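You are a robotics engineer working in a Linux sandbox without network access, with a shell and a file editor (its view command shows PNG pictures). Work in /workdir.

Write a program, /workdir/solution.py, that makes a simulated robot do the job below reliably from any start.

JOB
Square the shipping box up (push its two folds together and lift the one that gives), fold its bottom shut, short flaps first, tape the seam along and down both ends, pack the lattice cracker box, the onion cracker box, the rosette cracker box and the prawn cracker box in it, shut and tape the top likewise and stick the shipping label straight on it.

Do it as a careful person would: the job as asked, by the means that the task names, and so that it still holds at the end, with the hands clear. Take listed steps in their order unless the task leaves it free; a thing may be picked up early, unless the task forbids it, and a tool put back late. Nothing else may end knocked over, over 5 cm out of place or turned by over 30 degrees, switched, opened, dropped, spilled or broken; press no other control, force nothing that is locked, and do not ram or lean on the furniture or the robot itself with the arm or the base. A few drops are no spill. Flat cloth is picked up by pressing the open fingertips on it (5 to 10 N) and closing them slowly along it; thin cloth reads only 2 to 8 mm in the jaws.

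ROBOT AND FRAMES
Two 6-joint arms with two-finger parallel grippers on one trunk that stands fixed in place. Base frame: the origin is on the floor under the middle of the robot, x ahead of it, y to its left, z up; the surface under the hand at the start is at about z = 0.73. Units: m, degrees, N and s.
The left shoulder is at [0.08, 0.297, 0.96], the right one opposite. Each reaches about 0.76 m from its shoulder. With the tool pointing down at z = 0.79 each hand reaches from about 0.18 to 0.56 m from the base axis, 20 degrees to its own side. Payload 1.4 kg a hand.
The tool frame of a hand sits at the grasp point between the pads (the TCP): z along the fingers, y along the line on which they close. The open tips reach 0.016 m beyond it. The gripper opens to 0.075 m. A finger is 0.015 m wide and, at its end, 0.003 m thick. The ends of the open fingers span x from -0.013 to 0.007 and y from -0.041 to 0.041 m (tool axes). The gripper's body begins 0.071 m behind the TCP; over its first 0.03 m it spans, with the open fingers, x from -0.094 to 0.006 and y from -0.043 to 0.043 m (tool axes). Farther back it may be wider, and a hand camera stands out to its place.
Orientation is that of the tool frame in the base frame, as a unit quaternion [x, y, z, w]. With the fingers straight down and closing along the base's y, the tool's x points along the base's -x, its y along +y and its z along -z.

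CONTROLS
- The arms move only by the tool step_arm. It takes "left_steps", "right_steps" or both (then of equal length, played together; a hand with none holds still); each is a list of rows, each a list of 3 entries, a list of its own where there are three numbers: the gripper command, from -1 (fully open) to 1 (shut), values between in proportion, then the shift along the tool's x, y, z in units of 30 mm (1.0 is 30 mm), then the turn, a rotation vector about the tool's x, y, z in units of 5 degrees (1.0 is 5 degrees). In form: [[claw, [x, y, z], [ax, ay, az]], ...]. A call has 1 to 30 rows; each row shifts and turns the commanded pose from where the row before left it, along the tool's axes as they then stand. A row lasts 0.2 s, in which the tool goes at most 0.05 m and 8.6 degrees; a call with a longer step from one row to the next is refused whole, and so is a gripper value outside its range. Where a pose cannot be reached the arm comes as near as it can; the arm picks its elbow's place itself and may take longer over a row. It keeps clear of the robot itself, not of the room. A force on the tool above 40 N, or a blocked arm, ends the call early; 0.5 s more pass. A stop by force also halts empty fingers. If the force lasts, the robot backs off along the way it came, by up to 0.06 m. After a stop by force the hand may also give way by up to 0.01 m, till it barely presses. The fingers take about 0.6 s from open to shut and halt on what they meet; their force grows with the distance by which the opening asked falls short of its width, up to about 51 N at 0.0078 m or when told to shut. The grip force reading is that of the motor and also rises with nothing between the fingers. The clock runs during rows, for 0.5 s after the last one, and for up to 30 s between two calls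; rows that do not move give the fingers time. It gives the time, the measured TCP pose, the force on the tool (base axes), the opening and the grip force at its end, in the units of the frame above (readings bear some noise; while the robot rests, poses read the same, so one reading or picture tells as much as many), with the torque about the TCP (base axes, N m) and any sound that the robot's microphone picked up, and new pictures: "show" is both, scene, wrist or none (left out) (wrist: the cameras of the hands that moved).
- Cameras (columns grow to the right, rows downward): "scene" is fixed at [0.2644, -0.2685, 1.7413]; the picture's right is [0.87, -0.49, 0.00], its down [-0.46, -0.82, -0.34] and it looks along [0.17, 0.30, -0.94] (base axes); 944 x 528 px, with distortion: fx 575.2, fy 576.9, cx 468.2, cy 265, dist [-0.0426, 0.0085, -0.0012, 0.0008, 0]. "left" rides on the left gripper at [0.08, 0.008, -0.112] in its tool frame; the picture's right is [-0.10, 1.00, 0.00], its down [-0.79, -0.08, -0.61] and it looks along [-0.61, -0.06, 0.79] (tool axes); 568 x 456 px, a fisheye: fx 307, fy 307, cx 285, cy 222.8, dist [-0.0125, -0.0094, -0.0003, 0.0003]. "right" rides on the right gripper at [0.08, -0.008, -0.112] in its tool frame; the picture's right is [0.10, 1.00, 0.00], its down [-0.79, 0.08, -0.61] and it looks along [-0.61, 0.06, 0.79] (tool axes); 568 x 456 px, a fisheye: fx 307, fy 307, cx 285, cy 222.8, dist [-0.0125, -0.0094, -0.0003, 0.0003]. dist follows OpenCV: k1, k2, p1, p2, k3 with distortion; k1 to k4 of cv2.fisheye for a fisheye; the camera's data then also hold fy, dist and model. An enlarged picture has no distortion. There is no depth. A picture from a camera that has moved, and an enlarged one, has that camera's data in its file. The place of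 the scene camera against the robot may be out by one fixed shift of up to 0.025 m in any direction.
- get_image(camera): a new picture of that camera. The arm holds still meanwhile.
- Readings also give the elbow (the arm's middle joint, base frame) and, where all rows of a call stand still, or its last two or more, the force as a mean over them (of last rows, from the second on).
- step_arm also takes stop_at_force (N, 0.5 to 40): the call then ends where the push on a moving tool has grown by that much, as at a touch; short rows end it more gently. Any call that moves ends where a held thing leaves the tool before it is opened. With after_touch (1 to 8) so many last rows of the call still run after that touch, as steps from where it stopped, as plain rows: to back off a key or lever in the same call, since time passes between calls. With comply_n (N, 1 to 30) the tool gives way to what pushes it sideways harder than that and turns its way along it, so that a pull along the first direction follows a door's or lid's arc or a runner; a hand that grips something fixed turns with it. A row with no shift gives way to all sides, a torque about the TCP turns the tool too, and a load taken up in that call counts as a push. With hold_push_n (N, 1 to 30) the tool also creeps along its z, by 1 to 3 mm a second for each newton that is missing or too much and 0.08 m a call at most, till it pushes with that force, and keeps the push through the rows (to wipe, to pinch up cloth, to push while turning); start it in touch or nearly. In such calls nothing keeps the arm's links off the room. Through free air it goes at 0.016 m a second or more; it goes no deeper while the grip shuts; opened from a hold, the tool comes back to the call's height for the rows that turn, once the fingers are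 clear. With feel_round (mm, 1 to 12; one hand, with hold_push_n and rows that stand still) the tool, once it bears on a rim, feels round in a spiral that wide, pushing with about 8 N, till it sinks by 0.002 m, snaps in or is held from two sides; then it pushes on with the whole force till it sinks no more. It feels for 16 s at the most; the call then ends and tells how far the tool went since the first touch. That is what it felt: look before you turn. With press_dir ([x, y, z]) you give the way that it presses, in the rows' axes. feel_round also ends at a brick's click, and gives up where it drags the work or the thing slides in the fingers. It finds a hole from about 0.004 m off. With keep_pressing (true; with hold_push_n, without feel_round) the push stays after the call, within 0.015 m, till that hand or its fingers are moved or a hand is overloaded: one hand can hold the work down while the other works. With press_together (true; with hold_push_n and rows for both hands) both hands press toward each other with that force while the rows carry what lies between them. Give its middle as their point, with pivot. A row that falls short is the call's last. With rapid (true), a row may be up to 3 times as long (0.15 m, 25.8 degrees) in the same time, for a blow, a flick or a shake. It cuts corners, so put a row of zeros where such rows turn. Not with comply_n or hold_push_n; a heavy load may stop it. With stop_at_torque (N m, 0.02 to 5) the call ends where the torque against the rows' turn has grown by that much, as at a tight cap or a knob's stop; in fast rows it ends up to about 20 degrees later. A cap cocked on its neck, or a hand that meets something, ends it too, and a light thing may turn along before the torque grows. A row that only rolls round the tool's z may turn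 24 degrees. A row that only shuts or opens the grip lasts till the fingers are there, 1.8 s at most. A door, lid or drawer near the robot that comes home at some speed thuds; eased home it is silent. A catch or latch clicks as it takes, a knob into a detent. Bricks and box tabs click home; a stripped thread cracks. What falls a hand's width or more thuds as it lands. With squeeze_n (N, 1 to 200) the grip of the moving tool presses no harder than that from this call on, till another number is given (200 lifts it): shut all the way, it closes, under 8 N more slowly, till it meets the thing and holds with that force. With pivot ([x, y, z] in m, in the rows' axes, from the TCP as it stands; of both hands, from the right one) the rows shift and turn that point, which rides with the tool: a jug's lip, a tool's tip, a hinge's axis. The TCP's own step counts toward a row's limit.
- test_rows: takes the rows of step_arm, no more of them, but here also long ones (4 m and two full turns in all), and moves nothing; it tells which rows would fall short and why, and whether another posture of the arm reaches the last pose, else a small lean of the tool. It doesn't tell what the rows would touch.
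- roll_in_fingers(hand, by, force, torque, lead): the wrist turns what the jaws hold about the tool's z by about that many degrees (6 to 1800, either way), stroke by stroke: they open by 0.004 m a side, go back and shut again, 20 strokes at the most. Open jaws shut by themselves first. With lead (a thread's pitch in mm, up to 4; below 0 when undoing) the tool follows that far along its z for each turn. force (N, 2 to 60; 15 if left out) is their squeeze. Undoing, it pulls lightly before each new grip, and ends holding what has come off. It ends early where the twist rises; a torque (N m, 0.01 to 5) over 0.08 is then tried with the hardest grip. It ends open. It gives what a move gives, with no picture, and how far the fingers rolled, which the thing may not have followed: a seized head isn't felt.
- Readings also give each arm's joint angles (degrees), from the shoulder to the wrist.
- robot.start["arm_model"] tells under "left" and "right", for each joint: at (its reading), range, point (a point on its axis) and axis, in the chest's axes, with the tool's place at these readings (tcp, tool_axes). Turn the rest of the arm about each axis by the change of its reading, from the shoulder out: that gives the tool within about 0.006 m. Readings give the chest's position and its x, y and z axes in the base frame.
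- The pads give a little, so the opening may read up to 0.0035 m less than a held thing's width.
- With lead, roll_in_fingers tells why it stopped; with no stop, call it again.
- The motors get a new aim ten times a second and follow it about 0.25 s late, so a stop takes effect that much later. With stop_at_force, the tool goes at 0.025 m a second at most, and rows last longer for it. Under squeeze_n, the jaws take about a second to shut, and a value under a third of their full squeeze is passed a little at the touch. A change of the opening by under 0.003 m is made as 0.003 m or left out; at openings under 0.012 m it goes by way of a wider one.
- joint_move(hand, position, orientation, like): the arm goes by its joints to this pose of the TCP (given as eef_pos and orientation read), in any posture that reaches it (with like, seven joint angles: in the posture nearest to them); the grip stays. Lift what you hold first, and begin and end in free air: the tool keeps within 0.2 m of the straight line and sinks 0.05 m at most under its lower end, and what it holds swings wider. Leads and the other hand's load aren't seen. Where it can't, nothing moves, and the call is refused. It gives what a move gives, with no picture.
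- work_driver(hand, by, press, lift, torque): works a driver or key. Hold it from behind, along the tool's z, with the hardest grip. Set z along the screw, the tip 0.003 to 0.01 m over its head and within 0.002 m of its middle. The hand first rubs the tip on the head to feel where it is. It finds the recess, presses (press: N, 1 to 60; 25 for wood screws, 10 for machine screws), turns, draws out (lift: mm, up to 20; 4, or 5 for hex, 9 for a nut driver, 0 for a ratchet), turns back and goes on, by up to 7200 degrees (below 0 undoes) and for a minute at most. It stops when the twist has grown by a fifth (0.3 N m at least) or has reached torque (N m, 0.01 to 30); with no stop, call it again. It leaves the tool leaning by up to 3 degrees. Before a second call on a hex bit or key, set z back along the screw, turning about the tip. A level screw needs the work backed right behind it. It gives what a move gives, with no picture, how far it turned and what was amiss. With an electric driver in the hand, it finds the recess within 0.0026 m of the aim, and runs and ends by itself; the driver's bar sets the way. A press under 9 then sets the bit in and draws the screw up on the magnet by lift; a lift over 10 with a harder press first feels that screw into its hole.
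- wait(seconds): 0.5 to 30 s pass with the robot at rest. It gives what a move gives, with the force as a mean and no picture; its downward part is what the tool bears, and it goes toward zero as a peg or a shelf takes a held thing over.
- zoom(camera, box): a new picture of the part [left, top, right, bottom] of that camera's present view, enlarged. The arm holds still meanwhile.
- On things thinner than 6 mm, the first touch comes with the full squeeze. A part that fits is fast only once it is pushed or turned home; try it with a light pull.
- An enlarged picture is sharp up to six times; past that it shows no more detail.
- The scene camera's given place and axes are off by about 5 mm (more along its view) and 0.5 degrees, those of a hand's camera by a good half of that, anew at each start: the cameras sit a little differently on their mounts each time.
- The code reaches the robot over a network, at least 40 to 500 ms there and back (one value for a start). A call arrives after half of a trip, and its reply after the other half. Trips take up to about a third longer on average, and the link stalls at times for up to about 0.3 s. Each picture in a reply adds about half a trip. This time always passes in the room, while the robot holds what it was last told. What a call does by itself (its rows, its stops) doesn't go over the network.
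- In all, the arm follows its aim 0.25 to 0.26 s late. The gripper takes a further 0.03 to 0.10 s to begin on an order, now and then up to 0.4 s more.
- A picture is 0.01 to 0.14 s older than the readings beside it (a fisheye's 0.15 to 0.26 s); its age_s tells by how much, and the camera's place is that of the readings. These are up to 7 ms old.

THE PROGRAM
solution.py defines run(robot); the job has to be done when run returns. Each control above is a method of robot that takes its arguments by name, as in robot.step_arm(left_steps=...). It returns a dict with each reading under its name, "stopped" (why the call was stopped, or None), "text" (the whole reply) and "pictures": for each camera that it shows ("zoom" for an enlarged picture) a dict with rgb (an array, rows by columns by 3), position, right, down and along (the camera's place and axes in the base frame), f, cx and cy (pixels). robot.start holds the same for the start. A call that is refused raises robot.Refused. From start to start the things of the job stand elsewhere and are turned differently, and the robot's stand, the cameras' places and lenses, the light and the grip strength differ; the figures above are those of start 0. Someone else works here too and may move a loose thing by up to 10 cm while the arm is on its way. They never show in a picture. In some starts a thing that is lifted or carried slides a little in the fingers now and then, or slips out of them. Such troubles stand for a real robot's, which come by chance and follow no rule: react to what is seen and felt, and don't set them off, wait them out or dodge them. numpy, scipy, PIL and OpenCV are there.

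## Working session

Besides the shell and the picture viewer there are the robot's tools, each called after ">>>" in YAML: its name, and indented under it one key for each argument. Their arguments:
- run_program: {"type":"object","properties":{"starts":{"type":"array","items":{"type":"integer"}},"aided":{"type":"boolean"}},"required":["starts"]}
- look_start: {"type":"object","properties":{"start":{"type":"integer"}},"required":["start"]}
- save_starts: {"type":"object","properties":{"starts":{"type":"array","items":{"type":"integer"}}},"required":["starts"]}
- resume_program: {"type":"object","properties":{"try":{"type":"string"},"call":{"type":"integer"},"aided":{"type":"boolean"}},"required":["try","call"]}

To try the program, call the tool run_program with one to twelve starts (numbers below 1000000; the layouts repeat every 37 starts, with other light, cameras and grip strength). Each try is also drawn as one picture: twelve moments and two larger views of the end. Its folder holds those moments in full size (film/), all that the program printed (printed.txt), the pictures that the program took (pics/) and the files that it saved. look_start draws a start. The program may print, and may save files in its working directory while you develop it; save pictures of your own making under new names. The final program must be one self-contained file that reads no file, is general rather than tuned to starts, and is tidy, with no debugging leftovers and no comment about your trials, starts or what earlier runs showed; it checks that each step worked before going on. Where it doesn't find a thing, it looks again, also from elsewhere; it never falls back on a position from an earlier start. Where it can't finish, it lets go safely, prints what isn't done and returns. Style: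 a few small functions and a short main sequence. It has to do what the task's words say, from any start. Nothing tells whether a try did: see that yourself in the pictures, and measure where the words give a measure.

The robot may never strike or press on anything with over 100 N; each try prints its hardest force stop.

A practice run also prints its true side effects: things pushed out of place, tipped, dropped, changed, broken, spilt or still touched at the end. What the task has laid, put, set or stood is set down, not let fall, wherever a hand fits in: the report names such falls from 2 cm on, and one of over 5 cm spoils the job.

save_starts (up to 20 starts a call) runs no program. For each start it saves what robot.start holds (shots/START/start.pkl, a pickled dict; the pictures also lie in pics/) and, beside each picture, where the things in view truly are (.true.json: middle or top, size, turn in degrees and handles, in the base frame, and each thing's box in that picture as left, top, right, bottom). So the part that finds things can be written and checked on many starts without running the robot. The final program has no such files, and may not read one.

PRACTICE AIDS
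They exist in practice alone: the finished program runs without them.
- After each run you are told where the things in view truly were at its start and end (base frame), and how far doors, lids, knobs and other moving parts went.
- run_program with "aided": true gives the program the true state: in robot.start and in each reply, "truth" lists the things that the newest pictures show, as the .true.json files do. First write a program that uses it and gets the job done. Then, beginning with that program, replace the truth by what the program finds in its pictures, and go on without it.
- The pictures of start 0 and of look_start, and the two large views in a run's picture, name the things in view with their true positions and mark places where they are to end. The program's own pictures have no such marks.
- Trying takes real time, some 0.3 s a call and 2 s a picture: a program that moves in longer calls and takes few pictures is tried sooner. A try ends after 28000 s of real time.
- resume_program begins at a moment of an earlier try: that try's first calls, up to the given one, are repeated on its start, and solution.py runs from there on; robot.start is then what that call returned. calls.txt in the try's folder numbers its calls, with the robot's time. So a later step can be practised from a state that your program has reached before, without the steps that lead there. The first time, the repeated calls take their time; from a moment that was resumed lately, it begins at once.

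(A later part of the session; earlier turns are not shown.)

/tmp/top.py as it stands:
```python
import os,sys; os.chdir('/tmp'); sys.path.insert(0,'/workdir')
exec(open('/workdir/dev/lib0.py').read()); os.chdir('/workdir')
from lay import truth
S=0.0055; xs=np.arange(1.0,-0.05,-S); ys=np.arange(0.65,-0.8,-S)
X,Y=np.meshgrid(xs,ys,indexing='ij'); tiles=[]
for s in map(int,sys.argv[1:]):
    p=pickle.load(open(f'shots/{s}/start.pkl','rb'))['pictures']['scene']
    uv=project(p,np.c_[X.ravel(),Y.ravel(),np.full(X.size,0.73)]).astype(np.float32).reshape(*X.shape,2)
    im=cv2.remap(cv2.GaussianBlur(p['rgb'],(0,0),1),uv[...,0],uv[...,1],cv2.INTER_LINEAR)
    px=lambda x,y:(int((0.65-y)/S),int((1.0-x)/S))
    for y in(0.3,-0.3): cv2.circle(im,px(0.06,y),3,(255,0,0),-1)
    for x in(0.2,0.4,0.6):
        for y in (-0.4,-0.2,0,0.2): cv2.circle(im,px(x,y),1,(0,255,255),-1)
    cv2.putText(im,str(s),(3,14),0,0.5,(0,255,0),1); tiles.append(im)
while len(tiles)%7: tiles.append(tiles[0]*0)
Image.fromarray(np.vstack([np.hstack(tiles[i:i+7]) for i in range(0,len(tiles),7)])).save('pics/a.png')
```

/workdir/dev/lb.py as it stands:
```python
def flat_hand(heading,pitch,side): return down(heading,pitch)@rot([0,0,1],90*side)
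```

```bash
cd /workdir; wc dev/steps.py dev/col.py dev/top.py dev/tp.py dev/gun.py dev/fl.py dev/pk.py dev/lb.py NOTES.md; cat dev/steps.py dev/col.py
```

```text
   69   204  3942 dev/steps.py
  253   917 17947 dev/col.py
  101   391  8333 dev/top.py
   49   137  3042 dev/tp.py
   35   133  2336 dev/gun.py
   28   124  2161 dev/fl.py
   39   148  3464 dev/pk.py
    1     4    83 dev/lb.py
   89  2482 14596 NOTES.md
  664  4540 55904 total
Z=np.array([0,0,1.])
def fl(r,n):
    t=tr(r,'shipping box '+n+' flap'); return np.array(t['pivot']),unit(t['axis'])
def rep3(b,tag,hs=('left','right')):
    o=f'{tag} t={b.r["time"]}'
    for h in hs:
        T=b.T(h); o+=f' {h[0]}{T[:3,3].round(3)} F{np.round(b.r[h+"_contact_force"]).astype(int)}'
    s=boxstate(b.r).replace('None','-').replace('(l,r,f,b)','')
    import re; print(o,re.sub(r'(?<=\d)\.\d(?=[,\] ])','',s[s.find('yaw'):]),s[4:s.find('yaw')])
def wall(b):
    for n in('left wall','right wall'):
        t=tr(b.r,'shipping box '+n)
        if t: return t['now']
    t=tr(b.r,'shipping box back wall'); return 180-t['now']
def open_box(b):
    F=flatframe(b.robot.start); yaw=tr(b.robot.start,'shipping box inside')['yaw']
    P=lambda *p: F[:3,:3]@p+F[:3,3]; V=lambda *p: F[:3,:3]@p; u=V(1,0,0)
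    RL=lean(yaw,18,yaw+90); RR=lean(yaw+180,14,yaw+90)
    L=tip(P(-0.212,0,0),RL); R=tip(P(0.22,0,0),RR)
    jgo(b,left=up(L,0.06),right=up(R,0.06),gl=1,gr=1)
    b.go(left=up(L,-0.014),right=up(R,-0.014),v=0.015)
    L[:3,3]=b.T('left')[:3,3]; z0=b.T('right')[2,3]; R[2,3]=z0
    pin=lambda f: push('left',L,V(0.9*f,0,-6))
    b.go(left=[pin(0),pin(3)],right=[up(R,0.008),sh(R,V(-0.075,0,0.006))],v=0.012)
    R[:2,3]=b.T('right')[:2,3]; bias=b.T('right')[2,3]-z0-0.006
    print("z0",L[2,3],z0)
    for hover in(0.007,0.005,0.009,0.003,0.006,0.008):
        for k in range(4):
            C=up(R,hover-bias); b.go(left=[pin(0),pin(3)],right=[sh(C,0.016*u),push('right',C,-4*u)],v=0.012)
            e=b.T('right')[2,3]-z0-hover; bias+=e
            if abs(e)<0.001: break
        R[:2,3]=b.T('right')[:2,3]
        S=[(10,0),(12,0.025),(26,0.03),(24,0.07)]
        b.go(left=[pin(f) for f,z in S],right=[push('right',up(R,z+hover),-f*u) for f,z in S],v=0.008)
        d=(R[:3,3]-b.T('right')[:3,3])@u; print('hover',hover,k,'e %.4f'%e,'in %.3f'%d,'wall',wall(b),b.r['right_contact_force'])
        if d>0.025: break
        b.go(left=[pin(12),pin(3)],right=[push('right',up(R,hover),-12*u),up(R,hover)],v=0.015)
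    def arc(a):
        t=np.radians(a); return sh(R,V(0.162*(np.cos(t)-1),0,0.162*np.sin(t)))
    b.go(left=[pin(4)]*2,right=[push('right',arc(a),-4*u) for a in(55,75)],v=0.015); rep3(b,'open')
    b.go(right=[arc(a) for a in(60,45,28)],v=0.02)
    b.go(right=sh(b.cmd['right'],V(0.03,0,0.05)),left=sh(L,V(-0.02,0,0.1)),v=0.015)
    jgo(b,left=pose([0.3,0.25,0.97],down(0,20)),right=pose([0.25,-0.4,0.97],down(0,20)))
    look(b); rep3(b,'rest'); assert wall(b)>12
def margin(h,Ts): return min(ik(h,T)[1] for T in Ts)
def flapframe(p,ex,ez): return pose(p,frame(ez,ex))

def look(b,cam='scene'):
    r=b.robot.get_image(camera=cam); b.r=dict(b.r); b.r['truth']=r.get('truth',[]); return r['pictures'][cam]

def flaps(b,k='bottom'):
    o=''
    for n in('left','right','front','back'):
        t=tr(b.r,f'shipping box {n} {k} flap')
        if t: o+=f" {n[0]}:{t['pivot']}"
    return o
def wrist(T): return T[:3,3]-T[:3,:3]@[0.044,0,0.1665]
def stand_up(b,at=(0.47,-0.04)):
    h='left'; p,u=fl(b.r,'back bottom'); u=unit([u[0],u[1],0]); v=np.cross(Z,u); psi=40; c=np.radians(30)
    HE=pose([0.04,0,-0.062],rot([0,1,0],-psi)); ez=v*np.cos(c)-Z*np.sin(c)
    T=flapframe(p-0.08*v+0.08*ez,-u,ez)@HE; A=sh(T,-0.045*v+0.008*Z); E=flapframe([*at,0.95],[-1,0,0],[0,0,-1])@HE
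    jgo(b,left=up(A,0.08),gl=-0.7); b.go(left=[A,T],v=0.015); rep3(b,'at',[h])
    b.go(left=up(T,0.005),gl=1,hold=5,squeeze_n=6); rep3(b,'pinch',[h]); print(b.r['left_grip_width'])
    U=sh(T,0.12*Z+0.02*v-0.03*u); b.go(left=U,v=0.012); rep3(b,'lift',[h]); print(b.r['left_grip_width'])
    b.go(left=U,hold=3,squeeze_n=200,show='both'); print(b.r['left_grip_width'])
    M=lerp(U,E,0.45); M[2,3]=E[2,3]+0.01
    b.go(left=M,v=0.015,w=4,show='scene'); rep3(b,'up',[h])
    b.go(left=E,v=0.015,w=5,hold=3,show='scene'); rep3(b,'turned',[h]); print(flaps(b))
    b.go(left=up(E,-0.04),v=0.01,show='both'); rep3(b,'down',[h]); print(flaps(b))
def hand_spheres(w=0.0):
    S=[]
    for s in(-1,1):
        y=s*(w/2+0.002)
        S+=[(0.003,y,0.012,.004),(-0.009,y,0.012,.004),(0.002,y,-0.025,.005),(-0.045,y,-0.025,.005),(0,y,-0.055,.007),(-0.07,y,-0.052,.006)]
        S+=[(x,s*0.028,-0.086,.016) for x in(-0.079,-0.044,-0.009)]
    S+=[(-0.044,0,-0.122,.036),(-0.044,0,-0.1665,.04),(0.03,0,-0.122,.012),(0.085,0,-0.118,.022)]
    return np.array(S)
def spheres(h,T,w=0.0):
    q=ik(h,T)[0]; _,(a,e,j4,j5)=fk(h,q,True); S=hand_spheres(w)
    P=[np.c_[S[:,:3]@T[:3,:3].T+T[:3,3],S[:,3]]]
    az=rot([0,0,1],-SIDE[h]*q[0]); out=-(az@rot([0,1,0],q[1]+q[2]+q[3]))[:,0]
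    P.append([[*(j5+0.07*out),.034],[*(j4+0.04*out),.034]]+[[*(a+(e-a)*k),.045] for k in(.3,.65,1)]+[[*(e+(j4-e)*k),.04] for k in(.25,.5,.75,1)])
    return np.vstack(P)
def armgap(A,B): return (np.linalg.norm(A[:,None,:3]-B[None,:,:3],axis=2)-A[:,None,3]-B[None,:,3]).min()
def boxgap(S,F,half):
    d=np.abs((S[:,:3]-F[:3,3])@F[:3,:3])-half
    return (np.linalg.norm(np.maximum(d,0),axis=1)+np.minimum(d.max(1),0)-S[:,3]).min()
def bframe(c,head,z): return pose([c[0],c[1],z],rot([0,0,1],head))
def at(F,*p): return F[:3,:3]@p+F[:3,3]
def flap_tip(B,e,half,ph,r,along,R,o):
    """B: x along the seam; e: inward direction (box axes)"""
    e=np.array(e,float); t=np.radians(ph)
    p=-half*e+r*(np.cos(t)*Z+np.sin(t)*e)+0.002*(np.sin(t)*Z-np.cos(t)*e)+along
    return tip(at(B,*p),B[:3,:3]@R,o)
def short_pose(B,h,ph,r=0.055,fw=None):
    s=SIDE[h]; e=np.array([s,0,0.]); ln=np.interp(ph,[0,70,135],[45,40,14])
    fw=(0 if h=='left' else 20) if fw is None else fw
    z=-Z+np.tan(np.radians(ln))*e+np.tan(np.radians(fw))*np.array([0,1,0])
    return flap_tip(B,e,0.11,ph,r,np.array([0,0.02*fw/20,0]),frame(z,-e),(np.interp(ph,[30,90],[-0.013,0.007]),0,0.016))
def truebox(b,k='bottom',z=None):
    look(b); P={}
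    for n in('left','right','front','back'):
        t=tr(b.r,f'shipping box {n} {k} flap')
        if t: P[n]=(np.array(t['pivot']),unit(t['axis']))
    n='back' if 'back' in P else 'front'; a=P[n][1]*[1,1,0]; a=unit(a*np.sign(a@[1,-1,0]))
    c=(P['front'][0]+P['back'][0])/2 if 'front' in P and 'back' in P else (P['left'][0]+P['right'][0])/2
    return bframe(c,np.degrees(np.arctan2(a[1],a[0])),P[n][0][2]-0.004)
def head(F): return np.degrees(np.arctan2(F[1,0],F[0,0]))
def short_pose(B,h,ph,r=0.055,fw=0,off=0.0,ln=None):
    s=SIDE[h]; e=np.array([s,0,0.]); ln=np.interp(ph,[0,90,140],[45,45,28]) if ln is None else ln
    R=rot([1,0,0],fw)@frame(-Z+np.tan(np.radians(ln))*e,-e)
    return flap_tip(B,e,0.11,ph,r,np.array([0,off,0]),R,(np.interp(ph,[30,90],[-0.013,0.007]),0,0.016))
def anchor_pose(B,h,side=-1,psi=40,along=0.06):
    s=SIDE[h]; e=np.array([s,0,0.]); R=frame(-Z+np.tan(np.radians(psi))*e,-e)
    return pose(at(B,-s*along,side*0.082,0.064),B[:3,:3]@R)
def hinge(b,n,k='bottom'):
    t=tr(b.r,f'shipping box {n} {k} flap'); a=unit(np.array(t['axis'])*[1,1,0]); return np.array(t['pivot']),a*np.sign(a@[1,-1,0])
def nearframe(b):
    look(b); p,a=hinge(b,'front'); return bframe(p+0.082*np.cross(Z,a),np.degrees(np.arctan2(a[1],a[0])),0.908)
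def squeeze_short(b,B,F=4.5,show=(),w=0.06,top=140):
    def S(ph,f,r=None):
        o={}
        for h in('left','right'):
            e=SIDE[h]*B[:3,0]; t=np.radians(ph)
            T=short_pose(B,h,ph,np.interp(ph,[0,60,140],[0.066,0.062,0.055]))
            o[h]=push(h,T,f*(np.cos(t)*e-np.sin(t)*Z))
        return o
    def out(P,d,z): return {h:sh(T,-d*SIDE[h]*B[:3,0]+z*Z) for h,T in P.items()}
    g=gap2grip(w); jgo(b,**out(S(0,0),0.05,0.05),gl=g,gr=g); b.go(**out(S(0,0),0.03,0))
    for ph,f in((0,0),(5,F),(20,F),(35,F),(50,F),(70,F),(90,F),(115,F),(top,F)):
        b.go(**S(ph,f),v=0.01,**({'show':'scene'} if ph in show else {})); rep3(b,ph)
    P=[S(110,0),S(80,0),S(50,0),out(S(30,0),0.04,0.03)]
    b.go(**{h:[p[h] for p in P] for h in P[0]},v=0.015,show='scene'); rep3(b,'back')
def square(b,B,over=137):
    A=anchor_pose(B,'left')
    def wp(th,z):
        t=np.radians(th); return tip(at(B,0.112+0.125*np.cos(t),-0.08+0.125*np.sin(t),z-0.025),B[:3,:3]@rot([0,0,1],-8)@frame([-np.tan(np.radians(60)),0,-1],[1,0,0]),(-0.013,0,0.016))
    W=sh(wp(50,0.025),0.05*B[:3,0]); jgo(b,left=up(A,0.025),right=sh(W,0.06*Z),gr=1)
    b.go(right=[W]+[wp(th,0.025) for th in(60,90,110,125,over)],v=0.015,show='scene'); rep3(b,'over')
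    b.go(right=[wp(th,0.025) for th in(115,95,70)],v=0.015); rep3(b,'back')
    b.go(right=[wp(th,0.025) for th in(80,93)],v=0.01); rep3(b,'sq')
    b.go(left=up(A,-0.005),right=wp(93,0),v=0.01); rep3(b,'down')
    b.go(gl=-0.5,hold=2); b.go(left=sh(A,0.07*Z-0.06*B[:3,0]),right=sh(b.cmd['right'],0.05*B[:3,0]))
def midframe(b,k='bottom',z=0.908):
    look(b); l,r=hinge(b,'left',k)[0],hinge(b,'right',k)[0]; d=r-l
    return bframe((l+r)/2,np.degrees(np.arctan2(d[1],d[0])),z)
def lag(b,h,cap=12.):
    """joint offset between command and arm, limited to that of a push of cap newtons"""
    q=joints(b.r,h); d=ik(h,b.cmd[h])[0]-ik(h,b.T(h))[0]
    e=np.linalg.norm(b.cmd[h][:3,3]-b.T(h)[:3,3]); return d*min(1,cap/300/max(e,1e-6))
def off(h,T,d): return fk(h,ik(h,T)[0]+d)
def track(b,cap=12.,**kw):
    a={h:off(h,kw.pop(h),lag(b,h,cap)) for h in('left','right') if h in kw}
    return b.go(**a,**kw)
def err(b,P): return ' '.join(f'{h[0]}{((b.T(h)[:3,3]-T[:3,3])*1000).round().astype(int)}' for h,T in P.items())
def square(b,B,over=137):
    A=anchor_pose(B,'left'); U=up(A,0.025)
    def wp(th,z):
        t=np.radians(th); return tip(at(B,0.112+0.125*np.cos(t),-0.08+0.125*np.sin(t),z-0.025),B[:3,:3]@rot([0,0,1],-8)@frame([-np.tan(np.radians(60)),0,-1],[1,0,0]),(-0.013,0,0.016))
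    W=sh(wp(50,0.025),0.05*B[:3,0]); jgo(b,left=U,right=sh(W,0.02*Z),gr=1)
    b.go(right=[W]+[wp(th,0.025) for th in(60,90,110)],v=0.015)
    for th in(125,over): track(b,left=U,right=wp(th,0.025),v=0.015); rep3(b,th)
    b.go(left=[U]*3,right=[wp(th,0.025) for th in(115,95,70)],v=0.015); rep3(b,'back')
    b.go(right=wp(85,0.025),v=0.01); track(b,left=U,right=wp(91,0.025)); rep3(b,'sq')
    b.go(left=up(b.cmd['left'],-0.03),right=up(b.cmd['right'],-0.025),v=0.01); rep3(b,'down')
    b.go(right=sh(b.cmd['right'],0.05*B[:3,0])); b.go(gl=-0.7,hold=2); b.go(left=sh(b.T('left'),0.07*Z-0.06*B[:3,0]))
def squeeze_short(b,B,show=(),w=0.06,top=140):
    S=lambda ph: {h:short_pose(B,h,ph,np.interp(ph,[0,60,140],[0.064,0.062,0.055]),fw=np.interp(ph,[0,90],[10,0])) for h in('left','right')}
    def out(P,d,z): return {h:sh(T,-d*SIDE[h]*B[:3,0]+z*Z) for h,T in P.items()}
    g=gap2grip(w); jgo(b,**out(S(0),0.04,0.01),gl=g,gr=g); b.go(**out(S(0),0.015,0))
    for ph in(0,12,24,36,50,65,80,100,120,top):
        track(b,**S(ph),v=0.01,**({'show':'scene'} if ph in show else {})); rep3(b,f'{ph} {err(b,S(ph))}')
    P=[S(110),S(80),S(50),out(S(30),0.04,0.02)]
    b.go(**{h:[p[h] for p in P] for h in P[0]},v=0.015,show='scene'); rep3(b,'back')
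def two_pose(B,h,ph,side=-1):
    return short_pose(B,h,ph,np.interp(ph,[0,60,140],[0.060,0.064,0.055]),off=side*np.interp(ph,[45,80],[0.022,0]),fw=np.interp(ph,[45,90],[12,4]),ln=np.interp(ph,[0,60,100,140],[28,38,38,28]))
def fold_short(b,B,h,A,show=(),top=140):
    o='left' if h=='right' else 'right'; e=SIDE[h]*B[:3,0]
    S=lambda ph: two_pose(B,h,ph)
    jgo(b,**{h:sh(S(0),-0.09*e),'g'+h[0]:gap2grip(0.062)}); b.go(**{h:sh(S(0),-0.02*e)},v=0.015)
    for ph in(0,10,20,32,45,60,75,90,115,top):
        P={h:S(ph),o:A}; track(b,**P,v=0.01,**({'show':'scene'} if ph in show else {})); rep3(b,f'{ph} {err(b,P)}')
    b.go(**{h:[S(110),S(80),S(50),sh(S(30),-0.05*e+0.01*Z)],o:[A]*4},v=0.015,show='scene'); rep3(b,'back')
def far_pose(B,ph,r=0.06,along=-0.07,yaw=15,pit=50):
    return flap_tip(B,[0,-1,0],0.082,ph,r,np.array([along,0,0.004]),down(yaw,pit),(0.005,0,0.016))
def near_pose(B,ph,along=-0.02):
    ln=np.interp(ph,[0,60],[22,42])
    return flap_tip(B,[0,1,0],0.082,ph,np.interp(ph,[0,50],[0.055,0.06]),np.array([along,0,0.004]),down(90,ln),(np.interp(ph,[30,90],[-0.013,0.007]),0,0.016))
def hold_pose(B,z=0.0,along=-0.07,pit=45):
    return tip(at(B,along,0,0.008+z),B[:3,:3]@down(0,pit),(0.007,0,0.016))
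def rep4(b,tag,hs=('left','right')):
    s=boxstate(b.r).replace('None','-'); import re
    print(f'{tag} t={b.r["time"]:.0f}',' '.join(f'{h[0]}F{np.round(b.r[h+"_contact_force"]).astype(int)}' for h in hs),re.sub(r'(?<=\d)\.\d(?=[,\] ])','',s[s.find('yaw'):s.find(' top')]).replace('(l,r,f,b)',''),s[4:s.find('yaw')])
def fold_short(b,B,h,A,show=(),top=152):
    o='left' if h=='right' else 'right'; e=SIDE[h]*B[:3,0]
    S=lambda ph: two_pose(B,h,ph)
    jgo(b,**{h:sh(S(0),-0.09*e),'g'+h[0]:gap2grip(0.062)}); b.go(**{h:sh(S(0),-0.02*e)},v=0.015)
    for ph in(0,15,30,45,60,75,95,120,top):
        P={h:S(ph),o:A}; track(b,cap=12 if ph<70 else 4,**P,v=0.01,**({'show':'scene'} if ph in show else {}))
        if ph in(45,75,top): rep4(b,f'{ph} {err(b,P)}')
    b.go(**{h:[S(110),S(80),S(50),sh(S(30),-0.05*e+0.01*Z)],o:[A]*4},v=0.015,show='scene'); rep4(b,'back')
def swap(b):
    B=nearframe(b); a=B[:3,0]
    A=anchor_pose(B,'right',along=0.07); b.go(right=[sh(A,0.05*Z+0.04*a),A],gr=-0.6,v=0.02); track(b,right=A); b.go(gr=1,hold=2); print(b.r['right_grip_width'])
    b.go(gl=-0.6,hold=2); b.go(left=sh(b.cmd['left'],0.055*Z-0.05*a)); b.go(left=sh(two_pose(B,'left',0),-0.07*a+0.04*Z)); rep4(b,'swap')
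def fold_long(b,B):
    a,c=B[:3,0],B[:3,1]
    L=lambda ph: far_pose(B,ph,r=np.interp(ph,[60,115],[0.06,0.055]),along=-0.04,yaw=np.interp(ph,[-20,45],[18,8]),pit=np.interp(ph,[60,115],[58,45])); R=lambda ph: near_pose(B,ph,-0.005)
    b.go(gr=-0.6,hold=2)
    b.go(left=[sh(L(-15),-0.08*a+0.03*Z),L(-15)],right=[sh(b.cmd['right'],0.055*Z+0.04*a),sh(R(0),-0.04*c+0.05*Z)],gl=1,v=0.02)
    b.go(right=sh(R(0),-0.02*c),gr=-0.9)
    for f,n in((0,0),(12,12),(25,25),(40,40),(60,40),(80,40),(100,40),(120,40),(80,40),(45,40),(40,60),(40,80),(40,100),(40,120),(40,80),(30,40),(-5,0)):
        P=dict(left=L(f),right=R(n)); track(b,cap=8 if max(f,n)<70 else 4,**P,v=0.01,**({'show':'scene'} if (f,n) in((40,40),(120,40),(40,120),(-5,0)) else {})); rep4(b,f'{f},{n} {err(b,P)}')
def servo(b,cap=12.,tol=0.005,n=3,show=None,**P):
    kw={k:P.pop(k) for k in list(P) if k not in('left','right')}
    for k in range(n):
        track(b,cap=cap,**P,**{'v':0.012,**kw})
        if max(np.linalg.norm(b.T(h)[:3,3]-T[:3,3]) for h,T in P.items())<tol: break
    if show: look(b,show)
    return k
def two_pose(B,h,ph,side=-1):
    I=lambda x,y: np.interp(ph,x,y)
    return short_pose(B,h,ph,I([0,40,90,150],[0.062,0.067,0.062,0.058]),off=side*I([45,80],[0.022,0]),fw=I([45,90],[12,4]),ln=I([0,60,100,140],[28,38,38,28]))
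def fold_short(b,B,h,A,show=(),top=150):
    o='left' if h=='right' else 'right'; e=SIDE[h]*B[:3,0]
    S=lambda ph: two_pose(B,h,ph)
    jgo(b,**{h:sh(S(0),-0.09*e),'g'+h[0]:gap2grip(0.062)}); b.go(**{h:sh(S(0),-0.02*e)},v=0.015)
    for ph in(0,15,30,45,60,80,105,130,top):
        P={h:S(ph),o:A}; k=servo(b,cap=12 if ph<70 else 7,**P,show='scene' if ph in show else None)
        if ph in(30,45,60,top): rep4(b,f'{ph} {k} {err(b,P)}')
    b.go(**{h:[S(110),S(80),S(50),sh(S(30),-0.05*e+0.01*Z)],o:[A]*4},v=0.015,show='scene'); rep4(b,'back')
def fold_long(b,B):
    a,c=B[:3,0],B[:3,1]
    L=lambda ph: far_pose(B,ph,r=np.interp(ph,[60,115],[0.064,0.058]),along=-0.04,yaw=np.interp(ph,[-20,45],[18,8]),pit=np.interp(ph,[60,115],[58,45])); R=lambda ph: near_pose(B,ph,-0.005)
    b.go(gr=-0.6,hold=2); U=sh(b.cmd['right'],0.05*Z+0.03*a)
    b.go(right=U,v=0.02); jgo(b,left=sh(L(-20),-0.08*a+0.03*Z),right=sh(R(0),-0.05*c+0.05*Z),gl=1)
    b.go(left=L(-20),right=sh(R(0),-0.025*c),gr=-0.9,show='scene'); rep4(b,'ready')
    for f,n in((0,0),(15,15),(30,30),(45,45),(70,40),(95,40),(120,40),(80,40),(40,40),(40,70),(40,95),(40,120),(40,80),(30,40),(-5,0)):
        P=dict(left=L(f),right=R(n)); k=servo(b,cap=10,n=3 if max(f,n)>=45 or f==n else 1,**P,show='scene' if (f,n) in((45,45),(120,40),(40,120),(-5,0)) else None); rep4(b,f'{f},{n} {k} {err(b,P)}')
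        if np.linalg.norm(b.T('left')[:3,3]-P['left'][:3,3])>0.03: return
def two_pose(B,h,ph,side=-1):
    I=lambda x,y: np.interp(ph,x,y)
    return short_pose(B,h,ph,I([0,40,90,150],[0.062,0.067,0.062,0.058]),off=I([45,80,140],[side*0.022,0,0.012]),fw=I([45,90,140],[12,6,12]),ln=I([0,60,100,140,165],[28,38,38,24,10]))
def fold_short(b,B,h,A,show=(),top=165):
    o='left' if h=='right' else 'right'; e=SIDE[h]*B[:3,0]
    S=lambda ph: two_pose(B,h,ph)
    jgo(b,**{h:sh(S(0),-0.09*e),'g'+h[0]:gap2grip(0.062)}); b.go(**{h:sh(S(0),-0.02*e)},v=0.015)
    for ph in(0,15,30,45,60,80,110,140,top):
        P={h:S(ph),o:A}; k=servo(b,cap=12 if ph<70 else 8,n=3 if ph in(15,30,45,top) else 1,**P,show='scene' if ph in show else None)
        if ph in(45,top): rep4(b,f'{ph} {k} {err(b,P)}')
    b.go(**{h:[S(140),S(110),S(80),S(50),sh(S(30),-0.05*e+0.01*Z)],o:[A]*5},v=0.02,show='scene'); rep4(b,'back')
def fold_long(b,B):
    a,c=B[:3,0],B[:3,1]
    L=lambda ph: far_pose(B,ph,r=0.062,along=-0.04,yaw=np.interp(ph,[-20,45],[18,8]),pit=np.interp(ph,[45,95],[58,45])); R=lambda ph: near_pose(B,ph,-0.005)
    b.go(gr=-0.6,hold=2); U=sh(b.cmd['right'],0.05*Z+0.03*a)
    b.go(right=U,v=0.02); jgo(b,left=sh(L(-25),-0.08*a+0.03*Z),right=sh(R(0),-0.05*c+0.05*Z),gl=1)
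    b.go(left=L(-25),right=sh(R(0),-0.025*c),gr=-0.9,show='scene'); rep4(b,'ready')
    for f,n in((0,0),(15,15),(30,30),(45,45),(70,40),(95,40),(60,40),(40,70),(40,95),(30,50),(-5,0)):
        P=dict(left=L(f),right=R(n)); k=servo(b,cap=12,n=3 if 95 in(f,n) or f==n else 1,**P,show='scene' if (f,n) in((45,45),(95,40),(40,95),(-5,0)) else None); rep4(b,f'{f},{n} {k} {err(b,P)}')
        if np.linalg.norm(b.T('left')[:3,3]-P['left'][:3,3])>0.03: return
def fold_short(b,B,h,A,show=(),top=166):
    o='left' if h=='right' else 'right'; e=SIDE[h]*B[:3,0]
    S=lambda ph: two_pose(B,h,ph)
    jgo(b,**{h:sh(S(0),-0.09*e),'g'+h[0]:gap2grip(0.062)}); b.go(**{h:sh(S(0),-0.02*e)},v=0.015)
    for ph in(0,15,30,45,60,80):
        P={h:S(ph),o:A}; k=servo(b,cap=12 if ph<70 else 8,n=3 if ph in(15,30,45) else 1,**P)
    b.go(**{h:[S(110),push(h,S(140),-2*e),push(h,S(top),-4*e)],o:[A,push(o,A,2*e),push(o,A,4*e)]},v=0.012); rep4(b,f'ff {err(b,{h:S(top),o:A})}')
    for k in range(5):
        P={h:sh(S(top),(b.T(o)[:3,3]-A[:3,3])*[1,1,0]),o:A}; e1=(b.T(h)[:3,3]-P[h][:3,3])@e
        if e1<0.002: break
        track(b,cap=14,**P); rep4(b,f'{k} {e1:.3f} {err(b,P)}')
    b.go(**{h:[S(140),S(110),S(80),S(50),sh(S(30),-0.05*e+0.01*Z)],o:[A]*5},v=0.02,show='scene'); rep4(b,'back')
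def fold_long(b,B):
    a,c=B[:3,0],B[:3,1]
    L=lambda ph: far_pose(B,ph,r=0.062,along=-0.025,yaw=np.interp(ph,[-20,45],[16,5]),pit=np.interp(ph,[45,95],[60,52])); R=lambda ph: near_pose(B,ph,-0.015)
    b.go(gr=-0.6,hold=2); U=sh(b.cmd['right'],0.05*Z+0.03*a)
    b.go(right=U,v=0.02); jgo(b,left=sh(L(-25),-0.08*a+0.03*Z),right=sh(R(0),-0.05*c+0.05*Z),gl=1)
    b.go(left=L(-25),right=sh(R(0),-0.025*c),gr=-1,show='scene'); rep4(b,'ready')
    for f,n in((0,0),(15,15),(30,30),(45,45),(70,35),(95,35),(60,35),(35,70),(35,95),(30,50),(-5,0)):
        P=dict(left=L(f),right=R(n)); k=servo(b,cap=12,n=3 if 95 in(f,n) or f==n else 1,**P,show='scene' if (f,n) in((45,45),(95,35),(35,95),(-5,0)) else None); rep4(b,f'{f},{n} {k} {err(b,P)}')
        if np.linalg.norm(b.T('left')[:3,3]-P['left'][:3,3])>0.03: return

def unwedge(b,B,A):
    e=-B[:3,0]; W=up(two_pose(B,'right',0),-0.075)
    b.go(right=[sh(W,-0.03*e),W,push('right',W,5*e)],left=[A,A,push('left',A,-4*e)],v=0.012,hold=2,show='scene'); rep4(b,'pushed')
    b.go(right=[sh(W,-0.03*e),sh(W,-0.05*e+0.08*Z)],left=[A,A],v=0.02,show='scene'); rep4(b,'unwedged')
def panels(B,l=0,r=0,n=0,f=0):
    o=[(B@pose([0,0,-0.047],np.eye(3)),np.array([0.112,0.082,0.05]))]
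    for ph,e,half,w,z in((l,[1,0,0],0.11,0.076,0),(r,[-1,0,0],0.11,0.076,0),(n,[0,1,0],0.082,0.107,0.004),(f,[0,-1,0],0.082,0.107,0.004)):
        e=np.array(e,float); t=np.radians(ph); u=np.cos(t)*Z+np.sin(t)*e
        o.append((B@pose(-half*e+z*Z+0.04*u,frame(u,np.cross(Z,e))),np.array([w,0.002,0.04])))
    return o
def bodygap(h,T,w,pan):
    S=spheres(h,T,w); keep=[i for i in range(len(S)) if i not in(0,1,2,3,9,10,11,12)]
    return round(1000*min(boxgap(S[keep],F,hf) for F,hf in pan))
def long_poses(B,ph):
    I=lambda x,y: np.interp(ph,x,y)
    L=far_pose(B,ph,r=I([0,45],[0.06,0.052]),along=I([35,75],[-0.03,-0.06]),yaw=I([-20,45],[24,8]),pit=I([0,60],[52,50]))
    R=flap_tip(B,[0,1,0],0.082,ph,I([0,45],[0.056,0.052]),np.array([I([35,75],[-0.02,0.03]),0,0.004]),down(90,I([0,60],[22,42])),(I([30,90],[-0.013,0.007]),0,0.016))
    return dict(left=L,right=R)
def fold_long(b,B):
    a,c=B[:3,0],B[:3,1]; S=lambda ph: long_poses(B,ph); L=S(-25)['left']; R=S(0)['right']
    b.go(gr=-0.2,hold=2); U=sh(b.cmd['right'],0.05*Z+0.03*a)
    b.go(right=U,v=0.02,show='scene'); rep4(b,'off'); jgo(b,left=sh(L,-0.06*a+0.05*Z),right=sh(R,-0.05*c+0.05*Z),gl=1)
    b.go(left=L,right=sh(R,-0.025*c),gr=-1,show='scene'); rep4(b,'ready')
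    for ph in(0,15,28,40,52,64,78,94):
        P=S(ph); k=servo(b,cap=14,n=3,**P,show='scene' if ph in(40,94) else None); rep4(b,f'{ph} {k} {err(b,P)}')
    P=[S(70),S(45),S(20)]
    b.go(**{h:[p[h] for p in P]+[up(P[-1][h],0.04)] for h in SIDE},v=0.015,show='scene'); rep4(b,'rest')
class Hyb:
    """position target with a push along F; sideways errors are integrated, along F the target follows the surface"""
    def __init__(s,h,pt=np.zeros(3),load=None): s.h=h; s.d=np.zeros(3); s.pt=np.array(pt,float); s.load=load
    def cmd(s,T,F):
        s.T,s.F=T,np.array(F,float); U=sh(T,s.d); L=[(s.F,at(U,*s.pt))]
        if s.load is not None: L.append((s.load[0]*Z,at(U,*s.load[1])))
        return pushes(s.h,U,L)
    def update(s,b,gain=0.8):
        e=at(s.T,*s.pt)-at(b.T(s.h),*s.pt); s.e=e
        if np.linalg.norm(s.F)>0.5:
            n=unit(s.F); s.d=s.d-(s.d@n)*n+gain*(e-(e@n)*n)-np.clip(e@n,-0.012,0.012)*n
        else: s.d=s.d+gain*e
        return e
```

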